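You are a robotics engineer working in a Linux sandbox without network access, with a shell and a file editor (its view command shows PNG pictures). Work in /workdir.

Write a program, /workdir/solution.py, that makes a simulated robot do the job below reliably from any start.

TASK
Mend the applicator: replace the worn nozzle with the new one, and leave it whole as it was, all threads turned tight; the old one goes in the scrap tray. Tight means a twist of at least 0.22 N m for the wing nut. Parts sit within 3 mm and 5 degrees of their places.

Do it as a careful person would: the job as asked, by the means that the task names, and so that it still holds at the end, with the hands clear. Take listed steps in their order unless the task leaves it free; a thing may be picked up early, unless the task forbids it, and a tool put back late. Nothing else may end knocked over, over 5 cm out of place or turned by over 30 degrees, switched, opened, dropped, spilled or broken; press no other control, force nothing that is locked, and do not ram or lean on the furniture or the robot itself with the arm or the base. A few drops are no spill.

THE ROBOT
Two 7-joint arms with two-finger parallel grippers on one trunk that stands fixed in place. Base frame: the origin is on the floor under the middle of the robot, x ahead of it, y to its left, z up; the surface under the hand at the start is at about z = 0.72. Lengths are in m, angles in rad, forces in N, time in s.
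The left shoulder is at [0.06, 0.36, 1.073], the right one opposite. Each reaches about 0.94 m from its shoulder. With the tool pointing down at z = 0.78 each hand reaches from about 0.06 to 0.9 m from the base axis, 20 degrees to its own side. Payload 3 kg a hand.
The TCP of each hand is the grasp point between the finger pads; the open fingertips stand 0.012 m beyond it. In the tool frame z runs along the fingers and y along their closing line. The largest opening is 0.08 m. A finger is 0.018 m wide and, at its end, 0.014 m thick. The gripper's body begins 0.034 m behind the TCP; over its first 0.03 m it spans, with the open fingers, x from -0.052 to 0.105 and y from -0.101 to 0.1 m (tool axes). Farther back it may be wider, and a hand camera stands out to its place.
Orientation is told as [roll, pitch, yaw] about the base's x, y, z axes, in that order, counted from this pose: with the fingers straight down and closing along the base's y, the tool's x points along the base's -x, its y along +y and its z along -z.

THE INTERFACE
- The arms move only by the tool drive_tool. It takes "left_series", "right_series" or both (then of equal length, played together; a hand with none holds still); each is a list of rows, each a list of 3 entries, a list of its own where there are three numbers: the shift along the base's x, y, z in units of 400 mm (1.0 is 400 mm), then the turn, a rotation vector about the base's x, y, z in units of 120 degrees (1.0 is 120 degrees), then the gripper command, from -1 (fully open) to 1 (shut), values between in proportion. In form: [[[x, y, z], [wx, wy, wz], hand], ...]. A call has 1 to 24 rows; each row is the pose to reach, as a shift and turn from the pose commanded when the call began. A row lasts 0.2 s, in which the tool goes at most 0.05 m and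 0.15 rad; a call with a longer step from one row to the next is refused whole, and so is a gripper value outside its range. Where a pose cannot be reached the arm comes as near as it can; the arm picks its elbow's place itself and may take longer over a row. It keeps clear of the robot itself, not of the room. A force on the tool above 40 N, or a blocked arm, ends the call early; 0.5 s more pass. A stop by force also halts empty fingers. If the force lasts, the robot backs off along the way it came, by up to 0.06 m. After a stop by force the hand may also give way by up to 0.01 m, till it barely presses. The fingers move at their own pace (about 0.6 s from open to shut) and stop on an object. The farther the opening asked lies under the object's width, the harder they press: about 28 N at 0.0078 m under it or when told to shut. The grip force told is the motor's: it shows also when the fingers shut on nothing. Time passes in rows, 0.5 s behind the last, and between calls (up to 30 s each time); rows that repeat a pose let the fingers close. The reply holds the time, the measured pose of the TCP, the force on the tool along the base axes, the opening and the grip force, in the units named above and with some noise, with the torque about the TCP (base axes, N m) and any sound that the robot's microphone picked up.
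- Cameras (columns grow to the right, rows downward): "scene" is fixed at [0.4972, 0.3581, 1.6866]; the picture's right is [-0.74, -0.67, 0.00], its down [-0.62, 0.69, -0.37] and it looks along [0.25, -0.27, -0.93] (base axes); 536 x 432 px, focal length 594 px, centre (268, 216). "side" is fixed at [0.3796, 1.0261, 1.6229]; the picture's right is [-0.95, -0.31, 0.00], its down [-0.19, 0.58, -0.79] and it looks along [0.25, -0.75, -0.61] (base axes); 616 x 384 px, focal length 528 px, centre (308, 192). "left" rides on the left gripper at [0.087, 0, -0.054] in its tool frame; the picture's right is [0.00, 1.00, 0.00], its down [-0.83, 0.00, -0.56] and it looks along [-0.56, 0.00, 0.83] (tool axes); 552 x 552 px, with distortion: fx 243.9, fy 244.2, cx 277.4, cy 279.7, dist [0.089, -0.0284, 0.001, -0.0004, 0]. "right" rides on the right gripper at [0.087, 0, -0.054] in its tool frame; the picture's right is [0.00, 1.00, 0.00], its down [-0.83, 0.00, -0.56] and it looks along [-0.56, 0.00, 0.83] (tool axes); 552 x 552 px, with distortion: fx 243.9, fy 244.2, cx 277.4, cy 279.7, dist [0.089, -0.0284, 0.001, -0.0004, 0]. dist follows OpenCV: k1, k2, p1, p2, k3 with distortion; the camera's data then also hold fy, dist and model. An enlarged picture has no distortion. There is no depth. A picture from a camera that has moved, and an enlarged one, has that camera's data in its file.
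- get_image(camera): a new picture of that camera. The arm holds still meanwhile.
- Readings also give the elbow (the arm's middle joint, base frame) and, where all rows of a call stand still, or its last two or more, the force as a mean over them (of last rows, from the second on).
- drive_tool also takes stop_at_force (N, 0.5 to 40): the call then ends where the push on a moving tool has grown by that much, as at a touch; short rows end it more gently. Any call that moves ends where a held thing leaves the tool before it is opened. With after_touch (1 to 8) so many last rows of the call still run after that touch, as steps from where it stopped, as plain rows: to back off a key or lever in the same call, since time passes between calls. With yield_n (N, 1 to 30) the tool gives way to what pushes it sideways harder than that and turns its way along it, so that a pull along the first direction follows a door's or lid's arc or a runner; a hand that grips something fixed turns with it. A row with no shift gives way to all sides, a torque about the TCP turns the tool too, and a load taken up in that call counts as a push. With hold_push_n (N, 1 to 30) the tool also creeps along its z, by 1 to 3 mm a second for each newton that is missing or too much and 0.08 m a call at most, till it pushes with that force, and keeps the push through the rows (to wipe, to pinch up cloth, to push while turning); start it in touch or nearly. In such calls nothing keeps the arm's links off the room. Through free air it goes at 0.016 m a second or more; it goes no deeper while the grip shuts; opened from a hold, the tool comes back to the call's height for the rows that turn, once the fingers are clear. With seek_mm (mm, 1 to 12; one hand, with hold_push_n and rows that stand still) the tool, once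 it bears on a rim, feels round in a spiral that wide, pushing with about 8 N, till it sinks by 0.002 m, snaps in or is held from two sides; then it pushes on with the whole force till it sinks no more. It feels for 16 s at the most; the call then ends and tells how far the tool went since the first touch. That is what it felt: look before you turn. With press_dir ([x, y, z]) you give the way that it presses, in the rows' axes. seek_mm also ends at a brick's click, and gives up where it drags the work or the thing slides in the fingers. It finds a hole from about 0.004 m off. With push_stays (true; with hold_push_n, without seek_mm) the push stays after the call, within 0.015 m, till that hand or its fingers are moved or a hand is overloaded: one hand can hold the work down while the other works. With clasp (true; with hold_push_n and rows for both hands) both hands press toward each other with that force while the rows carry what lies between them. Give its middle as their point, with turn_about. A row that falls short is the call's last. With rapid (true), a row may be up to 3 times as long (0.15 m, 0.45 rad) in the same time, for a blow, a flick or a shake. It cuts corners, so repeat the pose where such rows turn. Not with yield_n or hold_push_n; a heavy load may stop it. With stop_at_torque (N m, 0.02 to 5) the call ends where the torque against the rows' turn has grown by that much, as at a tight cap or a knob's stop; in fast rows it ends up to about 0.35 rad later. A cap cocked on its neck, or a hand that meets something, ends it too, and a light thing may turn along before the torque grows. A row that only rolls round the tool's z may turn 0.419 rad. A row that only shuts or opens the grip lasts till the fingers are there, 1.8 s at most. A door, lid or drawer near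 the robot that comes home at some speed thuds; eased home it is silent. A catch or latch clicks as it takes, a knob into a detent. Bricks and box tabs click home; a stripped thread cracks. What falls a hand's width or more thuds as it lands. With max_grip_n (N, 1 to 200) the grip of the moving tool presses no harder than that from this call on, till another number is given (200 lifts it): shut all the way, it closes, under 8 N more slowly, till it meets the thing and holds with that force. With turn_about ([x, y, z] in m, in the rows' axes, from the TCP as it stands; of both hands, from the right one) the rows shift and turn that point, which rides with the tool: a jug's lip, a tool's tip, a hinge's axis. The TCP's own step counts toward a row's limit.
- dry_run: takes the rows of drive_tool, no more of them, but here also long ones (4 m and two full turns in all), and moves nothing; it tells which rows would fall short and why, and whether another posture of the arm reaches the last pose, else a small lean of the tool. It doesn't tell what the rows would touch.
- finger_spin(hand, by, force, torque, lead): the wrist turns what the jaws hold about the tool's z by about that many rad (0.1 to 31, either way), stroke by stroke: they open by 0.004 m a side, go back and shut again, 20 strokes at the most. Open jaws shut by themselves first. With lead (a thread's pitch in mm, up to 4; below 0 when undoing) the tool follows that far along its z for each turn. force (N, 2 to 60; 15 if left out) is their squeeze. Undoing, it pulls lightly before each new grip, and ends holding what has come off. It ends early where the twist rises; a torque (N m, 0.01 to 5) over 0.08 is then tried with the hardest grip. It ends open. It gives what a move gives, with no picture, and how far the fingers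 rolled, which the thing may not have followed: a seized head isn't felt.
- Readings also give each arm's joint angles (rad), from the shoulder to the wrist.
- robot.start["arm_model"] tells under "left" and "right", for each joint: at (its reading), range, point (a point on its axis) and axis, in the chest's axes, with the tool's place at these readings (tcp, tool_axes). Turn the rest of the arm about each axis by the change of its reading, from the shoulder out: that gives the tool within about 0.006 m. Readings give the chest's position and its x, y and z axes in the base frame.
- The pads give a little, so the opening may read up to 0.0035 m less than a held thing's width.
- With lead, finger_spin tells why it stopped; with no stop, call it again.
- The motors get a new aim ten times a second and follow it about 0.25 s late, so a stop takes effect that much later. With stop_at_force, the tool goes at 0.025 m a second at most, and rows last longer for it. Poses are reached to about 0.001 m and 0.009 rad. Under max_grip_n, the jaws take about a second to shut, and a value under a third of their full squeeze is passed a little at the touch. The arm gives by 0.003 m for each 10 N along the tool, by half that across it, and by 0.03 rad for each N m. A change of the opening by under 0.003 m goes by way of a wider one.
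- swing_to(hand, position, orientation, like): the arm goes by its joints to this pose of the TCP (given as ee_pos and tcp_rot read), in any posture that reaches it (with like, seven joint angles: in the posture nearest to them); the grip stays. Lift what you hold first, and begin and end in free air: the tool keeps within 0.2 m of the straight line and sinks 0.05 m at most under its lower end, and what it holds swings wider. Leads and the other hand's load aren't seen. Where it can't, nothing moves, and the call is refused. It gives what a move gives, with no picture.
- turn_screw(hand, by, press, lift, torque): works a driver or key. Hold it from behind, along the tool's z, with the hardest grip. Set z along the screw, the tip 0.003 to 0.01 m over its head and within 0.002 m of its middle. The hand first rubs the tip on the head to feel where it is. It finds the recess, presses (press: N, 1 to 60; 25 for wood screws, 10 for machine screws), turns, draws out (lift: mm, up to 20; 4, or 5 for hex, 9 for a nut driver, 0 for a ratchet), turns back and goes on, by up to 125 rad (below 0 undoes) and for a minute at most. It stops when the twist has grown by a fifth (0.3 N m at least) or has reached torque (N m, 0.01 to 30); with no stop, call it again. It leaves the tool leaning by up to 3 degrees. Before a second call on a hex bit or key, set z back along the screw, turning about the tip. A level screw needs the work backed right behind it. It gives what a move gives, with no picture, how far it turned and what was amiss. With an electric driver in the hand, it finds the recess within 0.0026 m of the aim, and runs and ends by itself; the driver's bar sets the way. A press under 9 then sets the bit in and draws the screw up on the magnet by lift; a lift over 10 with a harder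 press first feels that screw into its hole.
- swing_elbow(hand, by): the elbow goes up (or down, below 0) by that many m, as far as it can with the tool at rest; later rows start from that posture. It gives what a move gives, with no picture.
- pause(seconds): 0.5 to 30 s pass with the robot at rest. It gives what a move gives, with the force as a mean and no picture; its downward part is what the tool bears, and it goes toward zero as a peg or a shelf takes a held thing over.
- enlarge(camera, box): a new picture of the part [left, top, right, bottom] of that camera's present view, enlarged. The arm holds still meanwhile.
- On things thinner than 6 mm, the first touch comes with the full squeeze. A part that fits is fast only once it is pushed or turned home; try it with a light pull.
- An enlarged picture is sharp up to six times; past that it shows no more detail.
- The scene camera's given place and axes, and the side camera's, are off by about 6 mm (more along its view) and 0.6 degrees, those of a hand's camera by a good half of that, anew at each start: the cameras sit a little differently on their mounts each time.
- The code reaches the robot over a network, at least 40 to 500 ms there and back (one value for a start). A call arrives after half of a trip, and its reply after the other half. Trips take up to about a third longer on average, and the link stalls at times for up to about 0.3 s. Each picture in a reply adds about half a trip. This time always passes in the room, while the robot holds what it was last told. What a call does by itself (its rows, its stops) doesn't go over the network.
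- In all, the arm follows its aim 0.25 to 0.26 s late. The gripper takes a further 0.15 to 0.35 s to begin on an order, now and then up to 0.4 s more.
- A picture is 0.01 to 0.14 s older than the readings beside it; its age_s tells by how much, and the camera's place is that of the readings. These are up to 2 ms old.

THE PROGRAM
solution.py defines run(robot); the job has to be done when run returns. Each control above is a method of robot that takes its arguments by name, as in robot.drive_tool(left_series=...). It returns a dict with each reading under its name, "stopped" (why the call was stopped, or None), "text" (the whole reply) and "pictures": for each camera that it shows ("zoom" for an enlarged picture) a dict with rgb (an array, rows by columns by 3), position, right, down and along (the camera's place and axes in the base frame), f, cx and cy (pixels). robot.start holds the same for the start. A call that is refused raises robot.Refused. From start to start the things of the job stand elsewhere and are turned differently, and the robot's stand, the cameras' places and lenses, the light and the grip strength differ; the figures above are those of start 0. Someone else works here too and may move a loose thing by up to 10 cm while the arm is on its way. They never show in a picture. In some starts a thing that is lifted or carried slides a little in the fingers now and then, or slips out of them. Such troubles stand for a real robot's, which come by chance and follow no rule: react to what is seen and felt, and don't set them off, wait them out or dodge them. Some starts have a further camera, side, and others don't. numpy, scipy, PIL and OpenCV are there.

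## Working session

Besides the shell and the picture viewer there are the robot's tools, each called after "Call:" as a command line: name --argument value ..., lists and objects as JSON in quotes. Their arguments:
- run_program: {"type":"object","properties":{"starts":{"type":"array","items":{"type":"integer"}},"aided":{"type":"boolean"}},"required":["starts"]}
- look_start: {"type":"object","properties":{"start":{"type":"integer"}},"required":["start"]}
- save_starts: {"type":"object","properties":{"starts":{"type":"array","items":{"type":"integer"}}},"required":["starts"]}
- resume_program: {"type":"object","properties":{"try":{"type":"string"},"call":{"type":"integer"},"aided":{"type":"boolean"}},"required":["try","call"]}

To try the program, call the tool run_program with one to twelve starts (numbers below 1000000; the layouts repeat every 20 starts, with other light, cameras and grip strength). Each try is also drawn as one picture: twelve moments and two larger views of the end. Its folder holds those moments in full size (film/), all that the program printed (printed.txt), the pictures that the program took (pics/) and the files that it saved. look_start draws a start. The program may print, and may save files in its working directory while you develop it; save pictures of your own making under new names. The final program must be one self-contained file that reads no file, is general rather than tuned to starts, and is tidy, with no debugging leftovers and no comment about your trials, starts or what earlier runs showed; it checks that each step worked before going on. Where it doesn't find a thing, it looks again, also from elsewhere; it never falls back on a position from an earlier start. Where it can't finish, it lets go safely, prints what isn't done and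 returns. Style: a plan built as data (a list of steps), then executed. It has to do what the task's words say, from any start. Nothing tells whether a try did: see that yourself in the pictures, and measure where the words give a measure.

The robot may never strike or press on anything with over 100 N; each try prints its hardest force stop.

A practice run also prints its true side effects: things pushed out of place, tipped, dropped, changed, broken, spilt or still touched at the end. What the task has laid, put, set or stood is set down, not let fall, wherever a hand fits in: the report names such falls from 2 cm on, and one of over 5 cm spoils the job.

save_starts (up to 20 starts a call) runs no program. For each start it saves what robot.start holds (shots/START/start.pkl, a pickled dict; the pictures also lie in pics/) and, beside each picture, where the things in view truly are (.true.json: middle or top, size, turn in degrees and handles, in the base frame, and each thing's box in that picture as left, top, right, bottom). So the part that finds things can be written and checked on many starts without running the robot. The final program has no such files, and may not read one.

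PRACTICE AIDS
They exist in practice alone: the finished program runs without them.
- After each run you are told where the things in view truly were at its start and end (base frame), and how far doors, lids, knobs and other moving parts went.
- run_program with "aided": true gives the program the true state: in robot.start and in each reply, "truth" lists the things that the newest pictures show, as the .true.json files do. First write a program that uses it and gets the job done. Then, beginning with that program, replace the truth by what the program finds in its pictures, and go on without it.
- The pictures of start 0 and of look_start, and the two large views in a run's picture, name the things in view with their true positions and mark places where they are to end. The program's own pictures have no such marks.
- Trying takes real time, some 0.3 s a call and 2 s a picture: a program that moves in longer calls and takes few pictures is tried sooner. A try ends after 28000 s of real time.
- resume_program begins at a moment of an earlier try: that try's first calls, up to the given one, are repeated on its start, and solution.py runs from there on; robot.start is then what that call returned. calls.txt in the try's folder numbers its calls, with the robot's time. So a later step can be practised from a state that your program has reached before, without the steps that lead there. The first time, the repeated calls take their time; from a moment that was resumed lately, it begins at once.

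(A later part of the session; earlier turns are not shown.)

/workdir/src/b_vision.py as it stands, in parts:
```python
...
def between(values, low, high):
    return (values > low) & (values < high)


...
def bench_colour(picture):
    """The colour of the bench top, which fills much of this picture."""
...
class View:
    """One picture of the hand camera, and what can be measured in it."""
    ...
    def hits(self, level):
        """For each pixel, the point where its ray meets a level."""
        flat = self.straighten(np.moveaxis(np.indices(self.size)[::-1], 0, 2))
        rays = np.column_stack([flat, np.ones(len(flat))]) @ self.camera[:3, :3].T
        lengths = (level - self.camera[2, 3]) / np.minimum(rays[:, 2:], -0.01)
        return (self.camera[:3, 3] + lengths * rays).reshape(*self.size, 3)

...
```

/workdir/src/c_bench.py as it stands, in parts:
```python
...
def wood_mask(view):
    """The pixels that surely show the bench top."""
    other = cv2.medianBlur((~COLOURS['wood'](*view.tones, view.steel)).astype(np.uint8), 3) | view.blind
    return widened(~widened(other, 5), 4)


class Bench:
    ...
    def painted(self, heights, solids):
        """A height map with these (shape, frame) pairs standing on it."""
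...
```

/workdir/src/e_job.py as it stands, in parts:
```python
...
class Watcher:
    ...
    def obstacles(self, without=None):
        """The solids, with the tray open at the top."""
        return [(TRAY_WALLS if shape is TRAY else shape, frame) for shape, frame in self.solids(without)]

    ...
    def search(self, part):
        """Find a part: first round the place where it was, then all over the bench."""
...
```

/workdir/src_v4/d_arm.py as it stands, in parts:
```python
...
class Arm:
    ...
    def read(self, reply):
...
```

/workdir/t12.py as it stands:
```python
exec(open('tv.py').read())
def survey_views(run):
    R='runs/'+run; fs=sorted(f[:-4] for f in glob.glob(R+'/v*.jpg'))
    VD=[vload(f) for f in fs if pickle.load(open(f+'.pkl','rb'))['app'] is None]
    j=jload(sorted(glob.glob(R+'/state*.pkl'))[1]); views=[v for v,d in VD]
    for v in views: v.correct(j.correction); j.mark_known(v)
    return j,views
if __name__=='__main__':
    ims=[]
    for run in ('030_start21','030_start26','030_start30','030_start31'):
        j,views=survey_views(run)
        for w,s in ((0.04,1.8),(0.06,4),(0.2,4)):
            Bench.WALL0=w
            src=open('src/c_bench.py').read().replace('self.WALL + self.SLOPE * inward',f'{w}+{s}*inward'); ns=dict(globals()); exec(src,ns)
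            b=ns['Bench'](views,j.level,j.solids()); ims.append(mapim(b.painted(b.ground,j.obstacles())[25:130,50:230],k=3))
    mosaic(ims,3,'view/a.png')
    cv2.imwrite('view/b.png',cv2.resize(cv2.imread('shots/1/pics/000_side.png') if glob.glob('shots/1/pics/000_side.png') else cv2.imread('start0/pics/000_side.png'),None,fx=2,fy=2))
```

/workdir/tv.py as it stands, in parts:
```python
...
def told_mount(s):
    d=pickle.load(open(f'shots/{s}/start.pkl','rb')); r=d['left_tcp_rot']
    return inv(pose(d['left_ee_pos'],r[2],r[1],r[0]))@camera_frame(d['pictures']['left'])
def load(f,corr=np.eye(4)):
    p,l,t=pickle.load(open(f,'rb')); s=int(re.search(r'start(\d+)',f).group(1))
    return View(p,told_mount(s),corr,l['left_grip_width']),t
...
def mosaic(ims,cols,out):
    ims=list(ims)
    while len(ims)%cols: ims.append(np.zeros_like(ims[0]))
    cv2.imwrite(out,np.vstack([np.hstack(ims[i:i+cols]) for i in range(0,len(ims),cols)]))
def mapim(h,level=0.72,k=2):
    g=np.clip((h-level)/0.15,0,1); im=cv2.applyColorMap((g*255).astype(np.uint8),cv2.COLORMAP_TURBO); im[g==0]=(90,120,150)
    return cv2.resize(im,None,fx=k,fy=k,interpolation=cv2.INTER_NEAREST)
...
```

```bash
cd /workdir && cat > t15.py <<'E'
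exec(open('t12.py').read().split("if __name__")[0])
run=sys.argv[1]
j,views=survey_views(run); print(j.wood)
b=j.bench; H=b.painted(b.ground,j.obstacles())
ims=[]
for v in views:
    im=np.clip(v.sharp*[1.25,1.05,0.8],0,255)[:,:,::-1].astype(np.uint8).copy(); m=wood_mask(v); im[m]=im[m]*0.6+np.array([0,100,0]); ims.append(cv2.resize(im,(368,368)))
m=mapim(H[25:130,50:230],k=2); c=np.zeros((368,368,3),np.uint8); c[:m.shape[0],:m.shape[1]]=m; ims.append(c)
mosaic(ims,4,'view/a.png')
E
python t15.py 036_start71; grep best_move runs/036_start71/log.txt | cut -c1-200
```

```text
[134.8  103.08  84.04]
[26 38s] best_move clamp plate 0.1s cost 4.9/2.4 w 0.052 [0.736 0.149 0.802] [-90.0, 0.0, 0.0] -> [0.58  0.17  0.734] [0.0, 0.0, -0.0] tilt 0
```

View /workdir/view/a.png

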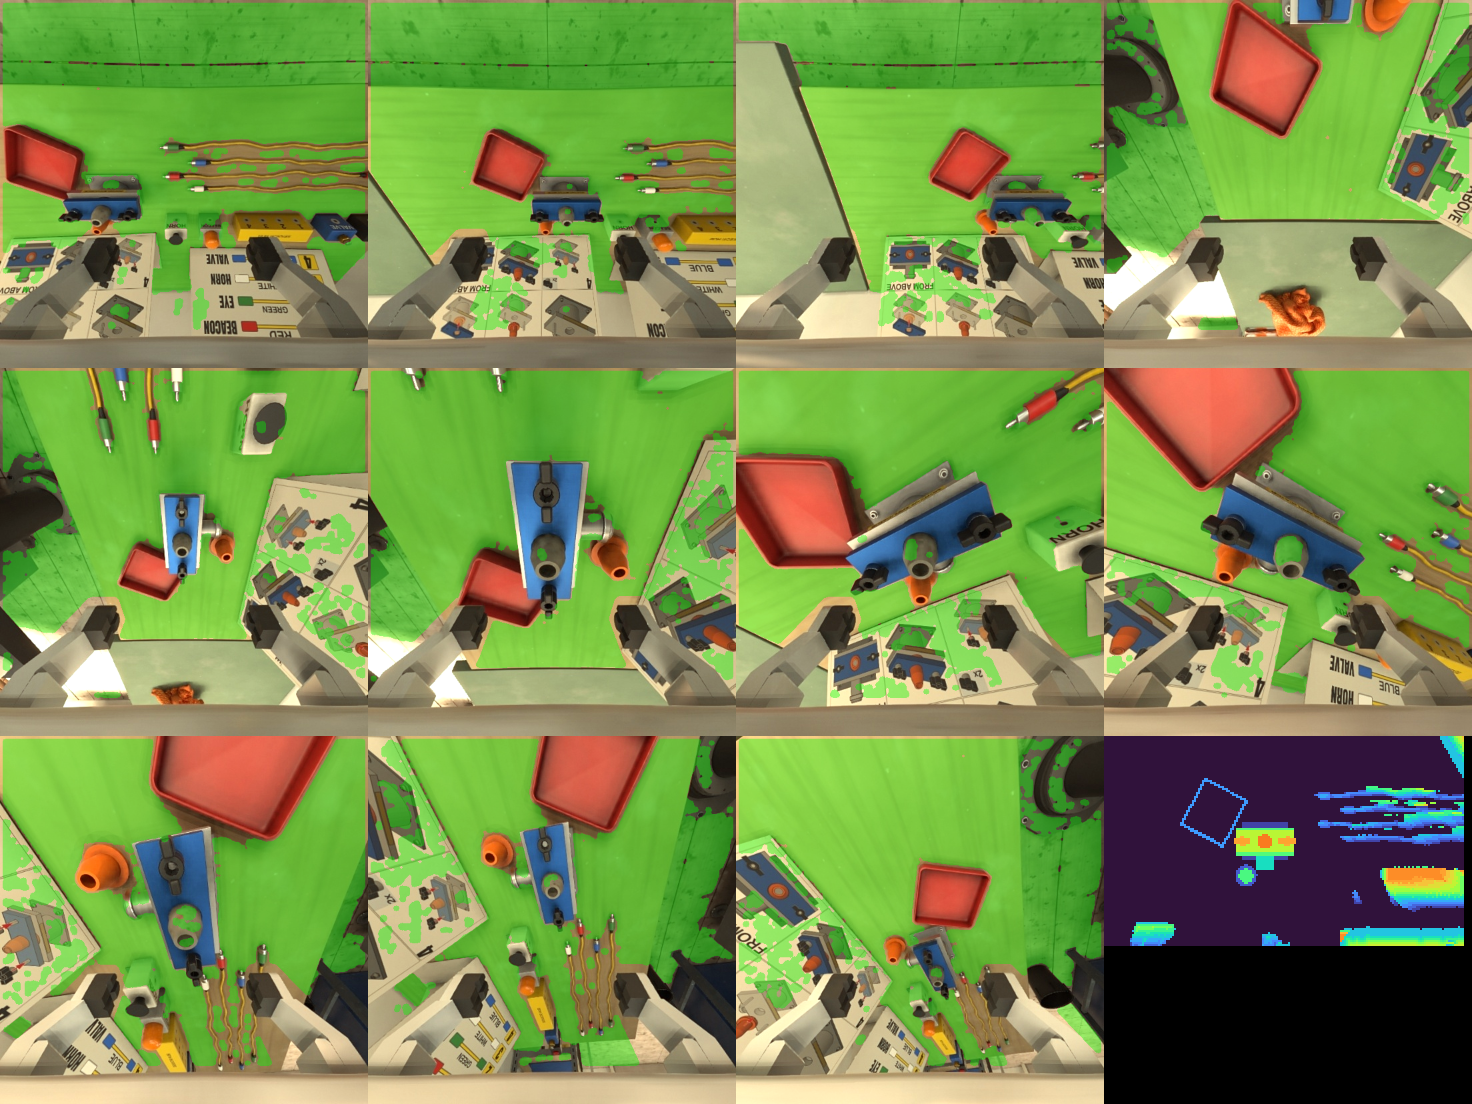

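```bash
cd /workdir && cat > t16.py <<'E'
import glob,re,cv2,numpy as np,sys
fs={}
for f in sorted(glob.glob('runs/*/pics/000_scene.png')): fs[int(re.search(r'start(\d+)',f).group(1))]=f
ims=[]
for s in sorted(fs):
    im=cv2.resize(cv2.imread(fs[s]),(150,120),interpolation=cv2.INTER_AREA); cv2.putText(im,str(s),(3,15),0,0.5,(0,255,255),2); ims.append(im)
while len(ims)%10: ims.append(np.zeros_like(ims[0]))
cv2.imwrite('view/a.png',np.vstack([np.hstack(ims[i:i+10]) for i in range(0,len(ims),10)])); print(len(fs))
E
python t16.py
```

```text
69
```

View /workdir/view/a.png

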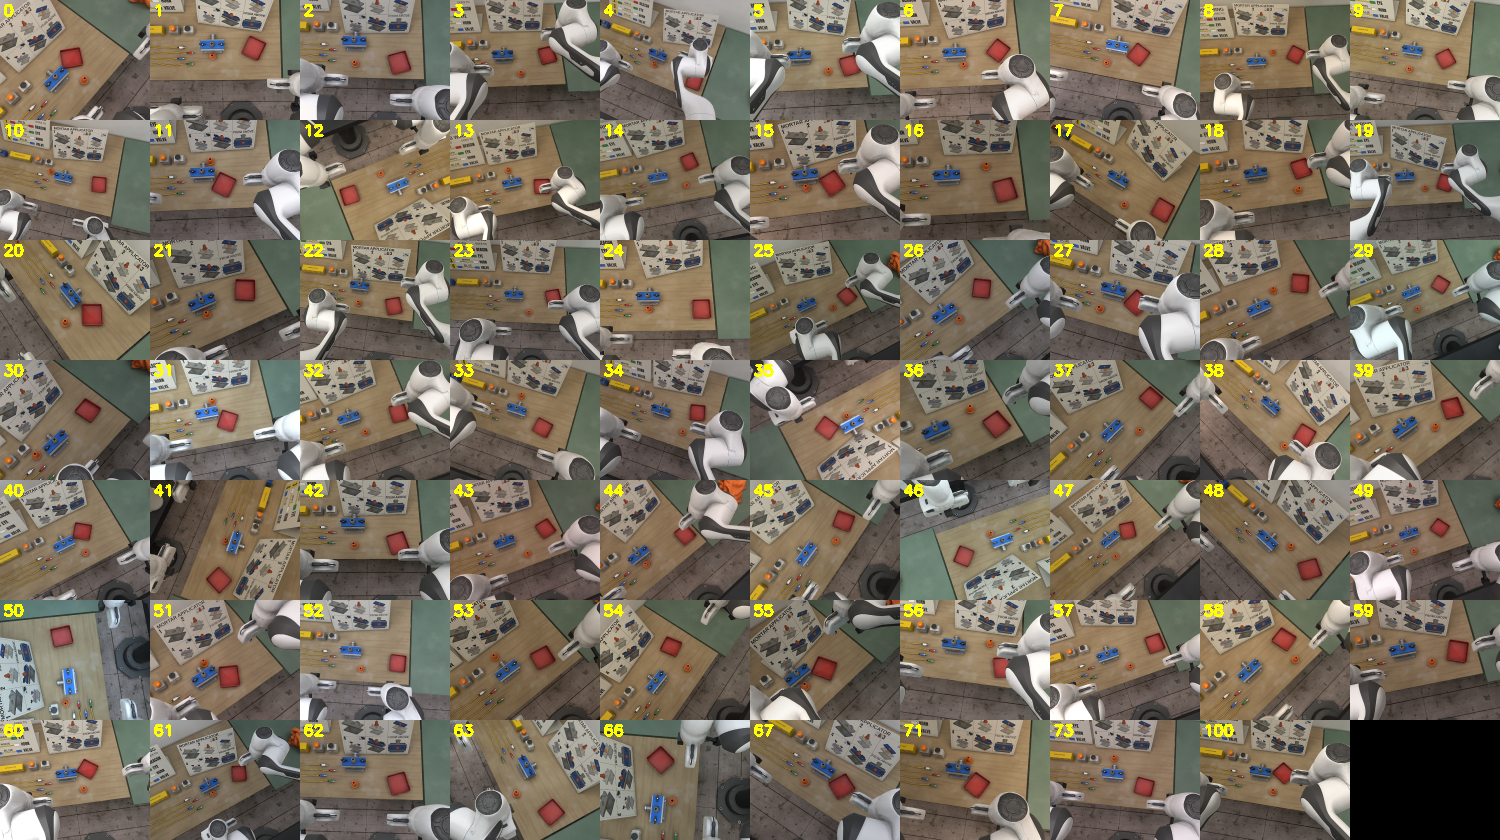

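```bash
cd /workdir && cat runs/035_start56/pics/004_left.json | tr -d ' \n' | cut -c1-600; echo; cat > t17.py <<'E'
exec(open('tv.py').read())
import json
fs={}
for r in sorted(glob.glob('runs/0[2-9]*_start*')):
    p=sorted(glob.glob(r+'/pics/*_left.png'))
    if len(p)>=4 and p[1].endswith('004_left.png'): fs[int(re.search(r'start(\d+)',r).group(1))]=p[1:4]
YA={}
for s in range(20):
    t=json.load(open(f'shots/{s}/pics/000_scene.true.json')); t=t if isinstance(t,list) else t.get('things',t)
    YA[s]=[x for x in t if x['name']=='clamp plate']
def pic(f):
    d=json.load(open(f[:-4]+'.json')); d['rgb']=cv2.imread(f)[:,:,::-1]; return d
def ring(pics,views,at,lo=0.07,hi=0.16):
    px=np.vstack([cv2.blur(p['rgb'].astype(np.float32),(5,5))[between(np.linalg.norm((v.hits(0.72)-at)[...,:2],axis=2),lo,hi)&~v.blind][::7] for p,v in zip(pics,views)])+1
    t=np.log(px[:,::2]/px[:,1:2]); near=np.linalg.norm(t-np.median(t,0),axis=1)<0.06
    return np.median(px[near],0),near.mean()
if __name__=='__main__':
  for s,f in sorted(fs.items()):
    P=[pic(x) for x in f]; old=bench_colour(P[0]); V=[View(p,told_mount(s%20),np.eye(4),0.08,old) for p in P]
    if not YA[s%20]: continue
    c=YA[s%20][0]; at=np.array(c.get('centre',c.get('middle')))
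    new,share=ring(P,V,at); d=np.log(new/old)
    print(s,np.round(old),f'tint {np.log(new[0]/new[1]):.2f} {np.log(new[2]/new[1]):.2f} d {d[0]-d[1]:+.3f} {d[2]-d[1]:+.3f} {d[1]:+.2f} share {share:.2f}',flush=True)
E
python t17.py
```

```text
{"position":[0.4935,0.3203,1.0622],"right":[0.0001,1.0,0.0004],"down":[0.8267,-0.0003,0.5626],"along":[0.5626,0.0003,-0.8267],"f":243.9,"cx":277.4,"cy":279.7,"fy":244.2,"dist":[0.089,-0.0284,0.001,-0.0004,0],"model":"radial","age_s":0.039}

7 [169. 138. 102.] tint 0.20 -0.30 d +0.002 +0.003 -0.04 share 0.57
9 [179. 150. 109.] tint 0.18 -0.31 d +0.001 +0.009 +0.02 share 0.68
17 [156. 128.  91.] tint 0.20 -0.33 d -0.008 +0.005 -0.00 share 0.78
20 [143. 121.  93.] tint 0.16 -0.25 d -0.009 +0.014 -0.00 share 0.67
21 [146. 128. 101.] tint 0.13 -0.22 d -0.004 +0.016 +0.10 share 0.75
22 [146. 124.  94.] tint 0.16 -0.27 d +0.001 +0.013 +0.03 share 0.61
27 [139. 125. 100.] tint 0.10 -0.20 d -0.006 +0.022 +0.04 share 0.57
32 [143. 120.  90.] tint 0.16 -0.27 d -0.013 +0.016 +0.08 share 0.71
34 [121. 102.  83.] tint 0.16 -0.19 d -0.012 +0.019 +0.07 share 0.79
35 [160. 138. 107.] tint 0.13 -0.24 d -0.013 +0.013 -0.07 share 0.58
38 [152. 131. 100.] tint 0.14 -0.25 d -0.009 +0.023 +0.07 share 0.78
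40 [133. 111.  86.] tint 0.18 -0.25 d -0.001 +0.008 +0.09 share 0.66
41 [146. 123.  91.] tint 0.16 -0.29 d -0.008 +0.011 +0.01 share 0.75
42 [140. 124.  99.] tint 0.11 -0.21 d -0.005 +0.018 +0.06 share 0.62
49 [145. 118.  91.] tint 0.20 -0.25 d -0.004 +0.018 +0.04 share 0.69
52 [151. 131. 110.] tint 0.14 -0.16 d -0.006 +0.010 +0.02 share 0.72
54 [126. 108.  81.] tint 0.14 -0.27 d -0.006 +0.019 +0.06 share 0.78
55 [138. 120.  90.] tint 0.15 -0.28 d +0.002 +0.012 +0.01 share 0.59
56 [135. 116.  90.] tint 0.14 -0.23 d -0.019 +0.021 +0.05 share 0.78
59 [125. 103.  77.] tint 0.19 -0.27 d -0.008 +0.028 +0.06 share 0.77
61 [131. 116.  93.] tint 0.11 -0.21 d -0.006 +0.016 +0.00 share 0.75
62 [152. 125.  99.] tint 0.19 -0.22 d -0.001 +0.018 -0.01 share 0.62
67 [128. 101.  74.] tint 0.24 -0.29 d -0.003 +0.024 +0.03 share 0.57
71 [139. 107.  87.] tint 0.30 -0.38 d +0.027 -0.177 +0.09 share 0.58
100 [128. 113.  86.] tint 0.12 -0.26 d -0.006 +0.012 +0.03 share 0.66
```

```bash
cd /workdir && wc -l src/*.py && cat src/a_head.py src/b_vision.py
```

```text
  215 src/a_head.py
  331 src/b_vision.py
  142 src/c_bench.py
  165 src/d_arm.py
  517 src/e_job.py
  442 src/f_steps.py
  133 src/z_dev.py
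 1945 total
"""Replace the worn nozzle of the mortar applicator and put the old one in the scrap tray.

The left hand does the work. Its camera is calibrated on the blue clamp plate; every part is
found by fitting its outline to the pictures, and every move is checked against a height map
of the bench. PLAN, at the end of the file, lists the steps.
"""
from contextlib import suppress
from dataclasses import dataclass, field, replace
from functools import cached_property
from typing import NamedTuple

import cv2
import numpy as np
from scipy import ndimage
from scipy.optimize import least_squares
from scipy.spatial import ConvexHull
from scipy.spatial.transform import Rotation

PI = np.pi
UP = np.array([0.0, 0.0, 1.0])
inv = np.linalg.inv


class Trouble(Exception):
    """A step could not be carried out."""


class OutOfReach(Trouble):
    """The hand fell short of its aim without meeting anything."""


# ---------------------------------------------------------------- poses and shapes

def pose(at=(0, 0, 0), yaw=0.0, pitch=0.0, roll=0.0):
    """A 4x4 pose, turned about the base's x, y and z in that order."""
    frame = np.eye(4)
    frame[:3, :3] = Rotation.from_euler('xyz', [roll, pitch, yaw]).as_matrix()
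    frame[:3, 3] = at
    return frame


def nudge(change):
    """The pose for a shift (first three numbers) and a rotation vector (last three)."""
    frame = np.eye(4)
    frame[:3, :3] = cv2.Rodrigues(np.array(change[3:6], float))[0]
    frame[:3, 3] = change[:3]
    return frame


def shifted(frame, by):
    frame = frame.copy()
    frame[:3, 3] += by
    return frame


def carry(frame, points):
    return np.asarray(points) @ frame[:3, :3].T + frame[:3, 3]


def heading(frame):
    """The yaw of a frame, taken from its y axis (for the hand: the closing line)."""
    return float(np.arctan2(-frame[0, 1], frame[1, 1]))


def lean(frame):
    """The angle between a frame's z axis and the vertical."""
    return float(np.arccos(np.clip(frame[2, 2], -1, 1)))


def tilt_axis(frame):
    """The level line about which a frame is tipped; its x axis if it is upright or upside down."""
    axis = np.cross(UP, frame[:3, 2]) if 1e-6 < lean(frame) < 2.8 else frame[:3, 0] * [1, 1, 0]
    return axis / np.linalg.norm(axis)


def tilted(frame, tilt):
    """The orientation of a frame that is tipped on or back until it leans by tilt."""
    return nudge([0, 0, 0, *tilt_axis(frame) * (tilt - lean(frame))]) @ shifted(frame, -frame[:3, 3])


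def wrap(angle, period=2 * PI):
    return (angle + period / 2) % period - period / 2


def apart(a, b):
    """The level distance between two poses."""
    return float(np.linalg.norm(a[:2, 3] - b[:2, 3]))


def box(xs, ys, zs):
    return np.array([(x, y, z) for x in xs for y in ys for z in zs], float)


def turned(*profile, centre=(0.0, 0.0)):
    """The corners of a convex turned body given by (z, radius) pairs."""
    angles = np.linspace(0, 2 * PI, 28, endpoint=False)
    return np.array([(centre[0] + r * np.cos(a), centre[1] + r * np.sin(a), z)
                     for z, r in profile for a in angles])


def rounded_box(half_x, half_y, radius, zs):
    return np.vstack([turned(*[(z, radius) for z in zs], centre=(sx * (half_x - radius), sy * (half_y - radius)))
                      for sx in (-1, 1) for sy in (-1, 1)])


# ---------------------------------------------------------------- the parts

# A shape is a list of convex pieces. Its frame stands on the middle of its underside, with x
# along the plate's length or the nut's wings. The applicator's frame is that of the seated plate.
PLATE = [box((-0.072, 0.072), (-0.026, 0.026), (0, 0.012))]
NOZZLE = [turned((0, 0.013), (0.0095, 0.013)),
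          turned((0.0095, 0.025), (0.0155, 0.025)),
          turned((0.0155, 0.016), (0.042, 0.016), (0.061, 0.0104))]
NUT = [turned((0, 0.009), (0.0235, 0.009)),
       box((-0.0185, 0.0185), (-0.0037, 0.0037), (0.010, 0.0255))]
TRAY = [rounded_box(0.060, 0.065, 0.008, (0, 0.030))]
TRAY_WALLS = ([box((side * 0.057, side * 0.060), (-0.065, 0.065), (0, 0.030)) for side in (-1, 1)]
              + [box((-0.060, 0.060), (side * 0.062, side * 0.065), (0, 0.030)) for side in (-1, 1)])

BENCH_ABOUT = 0.72      # height of the bench, until it has been measured
PLATE_SEAT = 0.068      # the seated plate's underside above the bench
NOZZLE_SEAT = -0.015    # the following heights count from there
BODY_TOP = -0.006
NUT_SEAT = 0.012
STUD_TOP = 0.026
STUD_SPAN = 0.056       # from the middle to each stud
TRAY_FLOOR = 0.004      # above the bench
THREAD_LEAD = 0.00125 / (2 * PI)    # a nut's rise for each radian

BODY = [box((-0.072, 0.072), (-0.032, 0.032), (-0.018, BODY_TOP)),
        box((-0.055, 0.055), (-0.045, 0.045), (-PLATE_SEAT, -0.058)),
        turned((-PLATE_SEAT, 0.028), (-0.018, 0.028)),
        box((-0.018, 0.018), (0, 0.068), (-0.056, -0.020))]
STUDS = [turned((BODY_TOP, 0.004), (STUD_TOP, 0.004), centre=(side * STUD_SPAN, 0)) for side in (-1, 1)]


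@dataclass(frozen=True, eq=False)
class Kind:
    """How a kind of part looks, lies and is held."""
    shape: list
    colour: str
    rests: tuple = (0.0,)       # tilts about its x axis at which it can lie on the bench
    rights_from: float = 0.22   # the tilt from which it falls back on its foot
    period: float = PI          # the turn about its axis after which it looks the same
    grip_height: float = 0.0    # the TCP above its underside
    grip_pitches: tuple = (0.0,)
    grip_shifts: tuple = ((0.0, 0.0), (0.0, 0.007))     # along its x and upward: where else it can be gripped
    slips: tuple = ()           # the ways of sliding between the pads that its picture tells
    creases: tuple = ()         # faces at whose rim the colour ends when the next face is in shade

    @cached_property
    def corners(self):
        return np.vstack(self.shape)

    @cached_property
    def points(self):
        """Its corners, and points all through it."""
        grid = box(*[np.linspace(low, high, 2 + int((high - low) / 0.004))
                     for low, high in zip(self.corners.min(0), self.corners.max(0))])
        faces = [ConvexHull(piece).equations for piece in self.shape]
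        inside = np.any([(grid @ face[:, :3].T + face[:, 3]).max(1) < 1e-6 for face in faces], axis=0)
        return np.vstack([self.corners, grid[inside]])

    @property
    def middle(self):
        return self.corners[:, 2].max() / 2 * UP

    @property
    def spins(self):
        """The turns about its axis that make no difference."""
        return np.arange(0, 2 * PI - 1e-6, self.period)

    def centre(self, frame):
        return carry(frame, self.middle)

    def bottom(self, frame):
        return carry(frame, self.corners)[:, 2].min()

    def resting(self, frame, xy, level):
        """The pose with this frame's orientation that touches a level, with its middle above xy."""
        return shifted(frame, np.append(xy - self.centre(frame)[:2], level - self.bottom(frame)))

    def settled(self, frame, level):
        """The pose nearest to this one in which it rests on a level."""
        rest = min(self.rests, key=lambda rest: abs(rest - lean(frame)))
        return self.resting(tilted(frame, rest), self.centre(frame)[:2], level)

    def like(self, frame, other):
        """Of the poses that look the same as this one, the nearest to the other."""
        spins = self.spins if self.period == PI else np.radians(np.arange(360))
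        return max((frame @ pose(yaw=spin) for spin in spins), key=lambda spun: (spun[:3, :3] * other[:3, :3]).sum())


@dataclass(eq=False)
class Part:
    name: str
    kind: Kind
    frame: np.ndarray = None    # where it is or, if it is lost, where it was last
    lost: bool = False
    awkward: list = field(default_factory=list)     # poses in which it could not be gripped as usual


# Which of the shifts (0 to 2) and turns (3 to 5) a fit may change.
LEVEL, SHIFTS, FREE = (0, 1, 5), (0, 1, 2), (0, 1, 2, 3, 4, 5)
ALONG_PADS, ACROSS_PADS, IN_PADS, ON_AXIS = (0,), (0, 2), (0, 2, 4), (2, 5)

NOZZLE_PITCHES = tuple(np.radians(np.arange(-60, 61, 7.5)))
NOZZLE_CREASES = (turned((0.0155, 0.025)), turned((0.061, 0.0104)))
NOZZLE_RESTS = (0.0, 0.64, 1.876)
CLAMP_PLATE = Kind(PLATE, 'blue', rights_from=1.1, grip_height=0.014, slips=IN_PADS, creases=(PLATE[0][1::2],),
                   grip_shifts=tuple((shift, 0.0) for shift in (0.0, -0.03, 0.03, -0.058, 0.058)))
WING_NUT = Kind(NUT, 'black', (0.0, PI / 2, PI), grip_height=0.019, slips=ON_AXIS)
WORN_NOZZLE = Kind(NOZZLE, 'grey', NOZZLE_RESTS, period=PI / 12, grip_height=0.034, grip_pitches=NOZZLE_PITCHES)
NEW_NOZZLE = replace(WORN_NOZZLE, colour='orange', slips=ACROSS_PADS, creases=NOZZLE_CREASES)
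SCRAP_TRAY = Kind(TRAY, 'red')


# ---------------------------------------------------------------- pictures

# The rules take a pixel's redness, blueness and lightness (logarithms, counted from the bench
# top's), and whether the applicator's steel lies behind it.
COLOURS = {
    'wood': lambda red, blue, light, steel:
        (np.abs(red + 0.3 * blue) < 0.08) & between(blue, -0.22, 0.10) & (light > -0.7),
    'blue': lambda red, blue, light, steel: blue - red > 0.85,
    'orange': lambda red, blue, light, steel: (red > 0.28) & yellowish(red, blue, light),
    'red': lambda red, blue, light, steel: (red > 0.42) & ~yellowish(red, blue, light),
    'black': lambda red, blue, light, steel:
        between(blue, np.minimum(0.185 + 0.25 * light, 0.19), 0.35 - 0.35 * light.clip(max=0))
        & (red < 0.3) & (~steel | (light < -0.75)),
    'grey': lambda red, blue, light, steel:
        between(blue - 0.05 * light, 0.07, np.where(steel, 0.19, 0.35)) & between(red, -0.22, 0.38) & (light < 0.2),
}


def between(values, low, high):
    return (values > low) & (values < high)


def yellowish(red, blue, light):
    return blue < np.minimum(-0.12 + 0.25 * light, 0.4 - red).clip(-0.8, -0.12)


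def bench_colour(picture):
    """The colour of the bench top, which fills much of this picture."""
    pixels = cv2.blur(picture['rgb'].astype(np.float32), (5, 5))[::4, ::4].reshape(-1, 3) + 1
    red, green, blue = np.log(pixels).T
    lit = green > np.percentile(green, 40)
    tan = pixels[lit & between(red - green, 0.05, 0.35) & between(green - blue, 0.12, 0.5)]
    tints = np.log(tan[:, ::2] / tan[:, 1:2])
    return np.median(tan[np.linalg.norm(tints - np.median(tints, axis=0), axis=1) < 0.06], axis=0)


def finger_pieces(opening):
    """The two fingers in the hand's frame (origin at the TCP, z back toward the wrist)."""
    gap = opening / 2
    finger = np.vstack([box((-0.009, 0.009), (gap, gap + 0.014), (-0.012, 0.009)),
                        box((-0.011, 0.011), (gap + 0.004, gap + 0.026), (0.036,))])
    return [finger, finger * [1, -1, 1]]


def camera_frame(picture):
    """The pose that a picture gives for its camera."""
    axes = np.column_stack([picture[name] for name in ('right', 'down', 'along')])
    frame = pose(picture['position'])
    frame[:3, :3] = Rotation.from_matrix(axes).as_matrix()
    return frame


def widened(mask, pixels):
    return cv2.dilate(mask.astype(np.uint8), cv2.getStructuringElement(cv2.MORPH_ELLIPSE, (2 * pixels + 1,) * 2)) > 0


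def borders(mask):
    return cv2.findContours(mask.astype(np.uint8), cv2.RETR_EXTERNAL, cv2.CHAIN_APPROX_NONE)[0]


def filled(mask):
    return cv2.drawContours(np.zeros(mask.shape, np.uint8), borders(mask), -1, 1, cv2.FILLED) > 0


class View:
    """One picture of the hand camera, and what can be measured in it."""

    def __init__(self, picture, mount, correction, opening, wood):
        self.sharp = (picture['rgb'] * (120 / wood)).astype(np.float32)
        red, green, blue = np.moveaxis(np.log(cv2.GaussianBlur(self.sharp, (0, 0), 0.8) / 120 + 0.04), 2, 0)
        self.tones = red - green, blue - green, np.maximum(np.maximum(red, green), blue)
        self.size = red.shape
        self.steel = np.zeros(self.size, bool)
        self.focal = np.array([picture['f'], picture.get('fy', picture['f'])])
        self.centre = np.array([picture['cx'], picture['cy']]) - 0.5
        self.dist = np.array(picture.get('dist', np.zeros(5)), float)
        self.told = camera_frame(picture)
        self.hand, self.opening = self.told @ inv(mount), opening
        self.masks, self.lookalikes = {}, {}
        self.correct(correction)

    def correct(self, correction):
        """Apply the camera's correction and mark the pixels that the hand itself hides."""
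        self.camera = self.told @ correction
        self.blind = np.ones(self.size, bool)
        self.blind[3:-3, 3:-3] = False
        self.blind |= self.draw(finger_pieces(self.opening), self.hand, grow=4)
        self.blind[int(self.project(carry(self.hand, [(-0.010, 0, 0.033)]))[0, 1]):] = True

    def project(self, points):
        local = (np.asarray(points) - self.camera[:3, 3]) @ self.camera[:3, :3]
        x, y = (local[:, :2] / np.maximum(local[:, 2:], 1e-3)).T
        k1, k2, p1, p2, k3 = self.dist
        r2 = np.minimum(x * x + y * y, 2.8)
        radial = 1 + r2 * (k1 + r2 * (k2 + r2 * k3))
        bent = np.column_stack([x * radial + 2 * p1 * x * y + p2 * (r2 + 2 * x * x),
                                y * radial + p1 * (r2 + 2 * y * y) + 2 * p2 * x * y])
        return np.clip(bent * self.focal + self.centre, -5000, 5000)

    def distance(self, point):
        """How far a point is from the camera; a metre more if it is out of sight."""
        return np.linalg.norm(point - self.camera[:3, 3]) + 1 - self.at(~self.blind, [point])[0]

    def straighten(self, pixels):
        """Pixels as points on the ideal image plane at distance 1."""
        matrix = np.array([[self.focal[0], 0, self.centre[0]], [0, self.focal[1], self.centre[1]], [0, 0, 1]])
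        return cv2.undistortPoints(np.array(pixels, float).reshape(-1, 1, 2), matrix, self.dist).reshape(-1, 2)

    def hits(self, level):
        """For each pixel, the point where its ray meets a level."""
        flat = self.straighten(np.moveaxis(np.indices(self.size)[::-1], 0, 2))
        rays = np.column_stack([flat, np.ones(len(flat))]) @ self.camera[:3, :3].T
        lengths = (level - self.camera[2, 3]) / np.minimum(rays[:, 2:], -0.01)
        return (self.camera[:3, 3] + lengths * rays).reshape(*self.size, 3)

    def draw(self, shape, frame, grow=0):
        """The pixels that a shape covers, with a rim of so many more."""
        canvas = np.zeros(self.size, np.uint8)
        for piece in shape:
            hull = cv2.convexHull(np.round(self.project(carry(frame, piece)) * 16).astype(np.int32))
            cv2.fillConvexPoly(canvas, hull, 1, shift=4)
            if grow:
                cv2.polylines(canvas, [hull], True, 1, thickness=2 * grow, shift=4)
        return canvas > 0

    def at(self, mask, points):
        """A mask's values where these points show; zero outside the picture."""
        cols, rows = np.round(self.project(points)).astype(int).T
        inside = between(rows, -1, self.size[0]) & between(cols, -1, self.size[1])
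        return mask[rows * inside, cols * inside] * inside

    def cover(self, solids, kind, frame):
        """The pixels where these (shape, frame) pairs may hide a part."""
        pieces = [carry(where, piece) for shape, where in solids for piece in shape]
        eye, farthest = self.camera[:3, 3], kind.centre(frame)
        return self.draw([piece for piece in pieces if piece[:, 2].max() > kind.bottom(frame) + 0.003
                          and np.min((piece - farthest) @ (farthest - eye)) < 0], np.eye(4), grow=1)

    def blind_to(self, colour):
        """The pixels that tell nothing about a colour: the hand's, and those of known things that resemble it."""
        return self.blind | self.lookalikes.get(colour, False)

    def mask(self, colour):
        """The pixels of a colour, without specks."""
        if colour not in self.masks:
            found = COLOURS[colour](*self.tones, self.steel).astype(np.uint8)
            found = cv2.morphologyEx(found, cv2.MORPH_CLOSE, np.ones((3, 3)))
            self.masks[colour] = cv2.morphologyEx(found, cv2.MORPH_OPEN, np.ones((3, 3))) > 0
        return self.masks[colour] & ~self.blind_to(colour)

    def edge(self, kind, frame, reach, most=240):
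        """Straightened points on the border of a part's colour near its outline, finer than a pixel."""
        near = self.draw(kind.shape, frame, grow=reach)
        contours = [c[:, 0] for c in borders(self.mask(kind.colour) & near) if len(c) >= 12]
        if not contours:
            return np.zeros((0, 2))
        points = np.vstack(contours)
        along = np.vstack([np.roll(c, -3, axis=0) - np.roll(c, 3, axis=0) for c in contours])
        cut_off = widened(self.blind_to(kind.colour) | ~near, 2)
        keep = np.flatnonzero(~cut_off[points[:, 1], points[:, 0]] & along.any(1))
        if len(keep) < 8:
            return np.zeros((0, 2))
        keep = keep[::1 + len(keep) // most]
        outward = along[keep, ::-1] * [-1, 1] / np.linalg.norm(along[keep], axis=1, keepdims=True)
        points = points[keep] + 0.5 * outward
        steps = np.linspace(-2.5, 2.5, 11)
        for _ in range(2):
            across = (points[:, None] + steps[:, None] * outward[:, None]).astype(np.float32)
            profile = cv2.remap(self.sharp, across[..., 0], across[..., 1], cv2.INTER_LINEAR)
            contrast = profile[:, :1] - profile[:, -1:]
            share = ((profile - profile[:, -1:]) * contrast).sum(2) / ((contrast ** 2).sum(2) + 1)
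            width = (share[:, 1:] + share[:, :-1]).sum(1) / 2 * (steps[1] - steps[0])
            points += np.clip(steps[0] + width, -1.2, 1.2)[:, None] * outward
        return self.straighten(points)

    def gaps(self, edge, kind, frame, camera=None):
        """How far, in pixels, straightened edge points lie from a part's outline or nearest crease."""
        camera = self.camera if camera is None else camera

        def outside(piece):
            local = (carry(frame, piece) - camera[:3, 3]) @ camera[:3, :3]
            flat = local[:, :2] / np.maximum(local[:, 2:], 5e-3)
            hull = flat[cv2.convexHull(flat.astype(np.float32), returnPoints=False)[:, 0]]
            sides = np.roll(hull, -1, axis=0) - hull
            normals = sides[:, ::-1] * [1, -1] / (np.linalg.norm(sides, axis=1, keepdims=True) + 1e-12)
            return (edge @ normals.T - (hull * normals).sum(1)).max(1)

        gaps = np.min([outside(piece) for piece in kind.shape], axis=0)
        for other in map(outside, kind.creases):
            gaps = np.where(np.abs(other) < np.abs(gaps), other, gaps)
        return gaps * self.focal[0]


# ---------------------------------------------------------------- finding parts

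TYPICAL_CHANGE = np.array([0.001] * 3 + [0.03] * 3)


def fit(kind, frame, views, axes=LEVEL, yaw=0.0):
    """Move a pose along the given axes (level ones, turned by yaw) until its outline fits the views."""
    axes = list(axes)
    for reach, tolerance in ((16, 4.0), (7, 0.8)):
        edges = [view.edge(kind, frame, reach) for view in views]
        about = pose(kind.centre(frame), yaw)
        local = inv(about) @ frame

        def moved(steps):
            change = np.zeros(6)
            change[axes] = steps * TYPICAL_CHANGE[axes]
            return about @ nudge(change) @ local

        def misfit(steps):
            return np.concatenate([view.gaps(edge, kind, moved(steps)) for view, edge in zip(views, edges)]
                                  + [0.3 * steps])

        frame = moved(least_squares(misfit, np.zeros(len(axes)), loss='cauchy', f_scale=tolerance, max_nfev=15).x)
    return frame


def roughness(kind, frame, views):
    """How far, in pixels, the colour's border lies from a pose's outline; strays count little."""
    gaps = np.concatenate([view.gaps(view.edge(kind, frame, 16), kind, frame) for view in views])
    return float(np.minimum(np.abs(gaps), 3.0).mean()) if len(gaps) > 20 else 3.0


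def agreement(kind, frame, views, solids=()):
    """The overlap (0 to 1) of a pose's outline with the part's colour; less if little of it is in sight."""
    both = either = in_sight = 0
    for view in views:
        clear = ~view.blind_to(kind.colour)
        share = view.at(clear, carry(frame, kind.points[::5])).mean()
        if share < 0.2:
            continue
        drawn = view.draw(kind.shape, frame) & clear
        near = view.draw(kind.shape, frame, grow=3 + int(0.2 * np.sqrt(drawn.sum())))
        seen = filled(view.mask(kind.colour) & near) & clear
        unhidden = drawn & (seen | ~view.cover(solids, kind, frame))
        both += np.count_nonzero(drawn & seen)
        either += np.count_nonzero(unhidden | seen)
        in_sight += share * unhidden.sum() / max(drawn.sum(), 1)
    return both / max(either, 100) * min(in_sight / min(0.45 * len(views), 1.3), 1)


def seen_in_hand(kind, frame, view, axes):
    """A gripped part's pose: the expected one, unless the picture plainly shows it elsewhere."""
    starts = [shifted(frame, view.hand[:3, 0] * off) for off in ((-0.004, 0.0, 0.004) if 0 in axes else (0.0,))]
    best = min((fit(kind, start, [view], axes, heading(view.hand)) for start in starts),
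               key=lambda other: roughness(kind, other, [view]))
    plainly = roughness(kind, best, [view]) < 0.75 * roughness(kind, frame, [view]) - 0.1
    near = np.linalg.norm(kind.centre(best) - kind.centre(frame)) < 0.02
    return best if plainly and near else frame


SPACE = np.stack(np.mgrid[0.46:0.98:0.006, -0.40:0.56:0.006, 0.004:0.15:0.006], axis=-1) + BENCH_ABOUT * UP


def clumps(kind, views, solids, empty):
    """The middles of the likeliest places, in the empty part of SPACE, where the views show a part's colour."""
    points, votes = SPACE[empty], np.zeros(empty.shape)
    for view in views:
        shown = widened(filled(view.mask(kind.colour)), 1)
        unknown = np.any([view.blind_to(kind.colour)] + [view.draw(shape, frame) for shape, frame in solids], axis=0)
        votes[empty] += view.at(np.where(shown, 1, np.where(unknown, 0, -2)), points)
    votes = np.clip(votes - 1, 0, 3)
    radius = np.linalg.norm(kind.corners - kind.middle, axis=1).max()
    for _ in range(3):
        density = ndimage.gaussian_filter(votes, radius / 0.018, mode='constant')
        if density.max() < 0.01:
            return
        centre = SPACE.reshape(-1, 3)[density.argmax()]
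        for _ in range(3):
            ball = np.linalg.norm(SPACE - centre, axis=3) < 1.2 * radius
            centre = np.average(SPACE[ball], axis=0, weights=votes[ball] + 1e-6)
        votes[ball] = 0
        yield centre


def guesses(kind, views, centre, rests):
    """For each way of lying, a few poses at this centre that start from the one most filled with colour."""
    def filling(frame):
        return sum(view.at(view.mask(kind.colour), carry(frame, kind.points[::3])).mean() for view in views)

    for rest in rests:
        lying = 0 < rest < PI
        for spin in (0.0, PI / 2) if lying and kind.period == PI else (0.0,):
            frames = [pose(centre, yaw, roll=rest) @ pose(-kind.middle, spin)
                      for yaw in np.arange(0, 2 * PI if lying else kind.period, PI / 8)]
            yield from frames[np.argmax([filling(frame) for frame in frames]) % 4::4]


def locate(kind, views, solids, level, centre, fallen):
    """(agreement, pose) pairs, best first, for a part near a centre.

    A part that has not fallen stands upright on the level; a fallen one may lie anyhow and on anything.
    """
    def scored(frames, doubt=0.0):
        return best_first((agreement(kind, frame, views, solids) - doubt, frame) for frame in frames)

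    frames = guesses(kind, views, centre, kind.rests if fallen else (0.0,))
    if not fallen:
        return scored(fit(kind, frame, views) for _, frame in scored(kind.settled(f, level) for f in frames)[:2])
    loose = scored(fit(kind, frame, views, FREE) for _, frame in scored(frames))
    loose = scored((fit(kind, fit(kind, frame, views, FREE), views, FREE) for _, frame in loose[:4]), 0.035)
    return best_first(loose + scored(fit(kind, kind.settled(frame, level), views) for _, frame in loose) + scored(
        (fit(kind, kind.settled(frame, kind.bottom(frame)), views, (0, 1, 2, 5)) for _, frame in loose), 0.02))


def best_first(pairs):
    return sorted(pairs, key=lambda pair: -pair[0])


def calibrate(views, plate):
    """The plate's pose at its known height, and the camera's correction, from views all round it."""
    edges = [view.edge(CLAMP_PLATE, plate, 14, most=400) for view in views]
    scale = np.array([0.001, 0.001, 0.01] + [0.001] * 3 + [0.004] * 3)

    def poses(steps):
        x, y, yaw, *correction = steps * scale
        return plate @ pose((x, y, 0), yaw), nudge(correction)

    def misfit(steps):
        frame, correction = poses(steps)
        return np.concatenate([view.gaps(edge, CLAMP_PLATE, frame, view.told @ correction)
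                               for view, edge in zip(views, edges)] + [0.3 * steps[3:]])

    steps = np.zeros(9)
    for tolerance in (4.0, 1.0, 0.4):
        steps = least_squares(misfit, steps, loss='cauchy', f_scale=tolerance, max_nfev=30).x
    return poses(steps)
```

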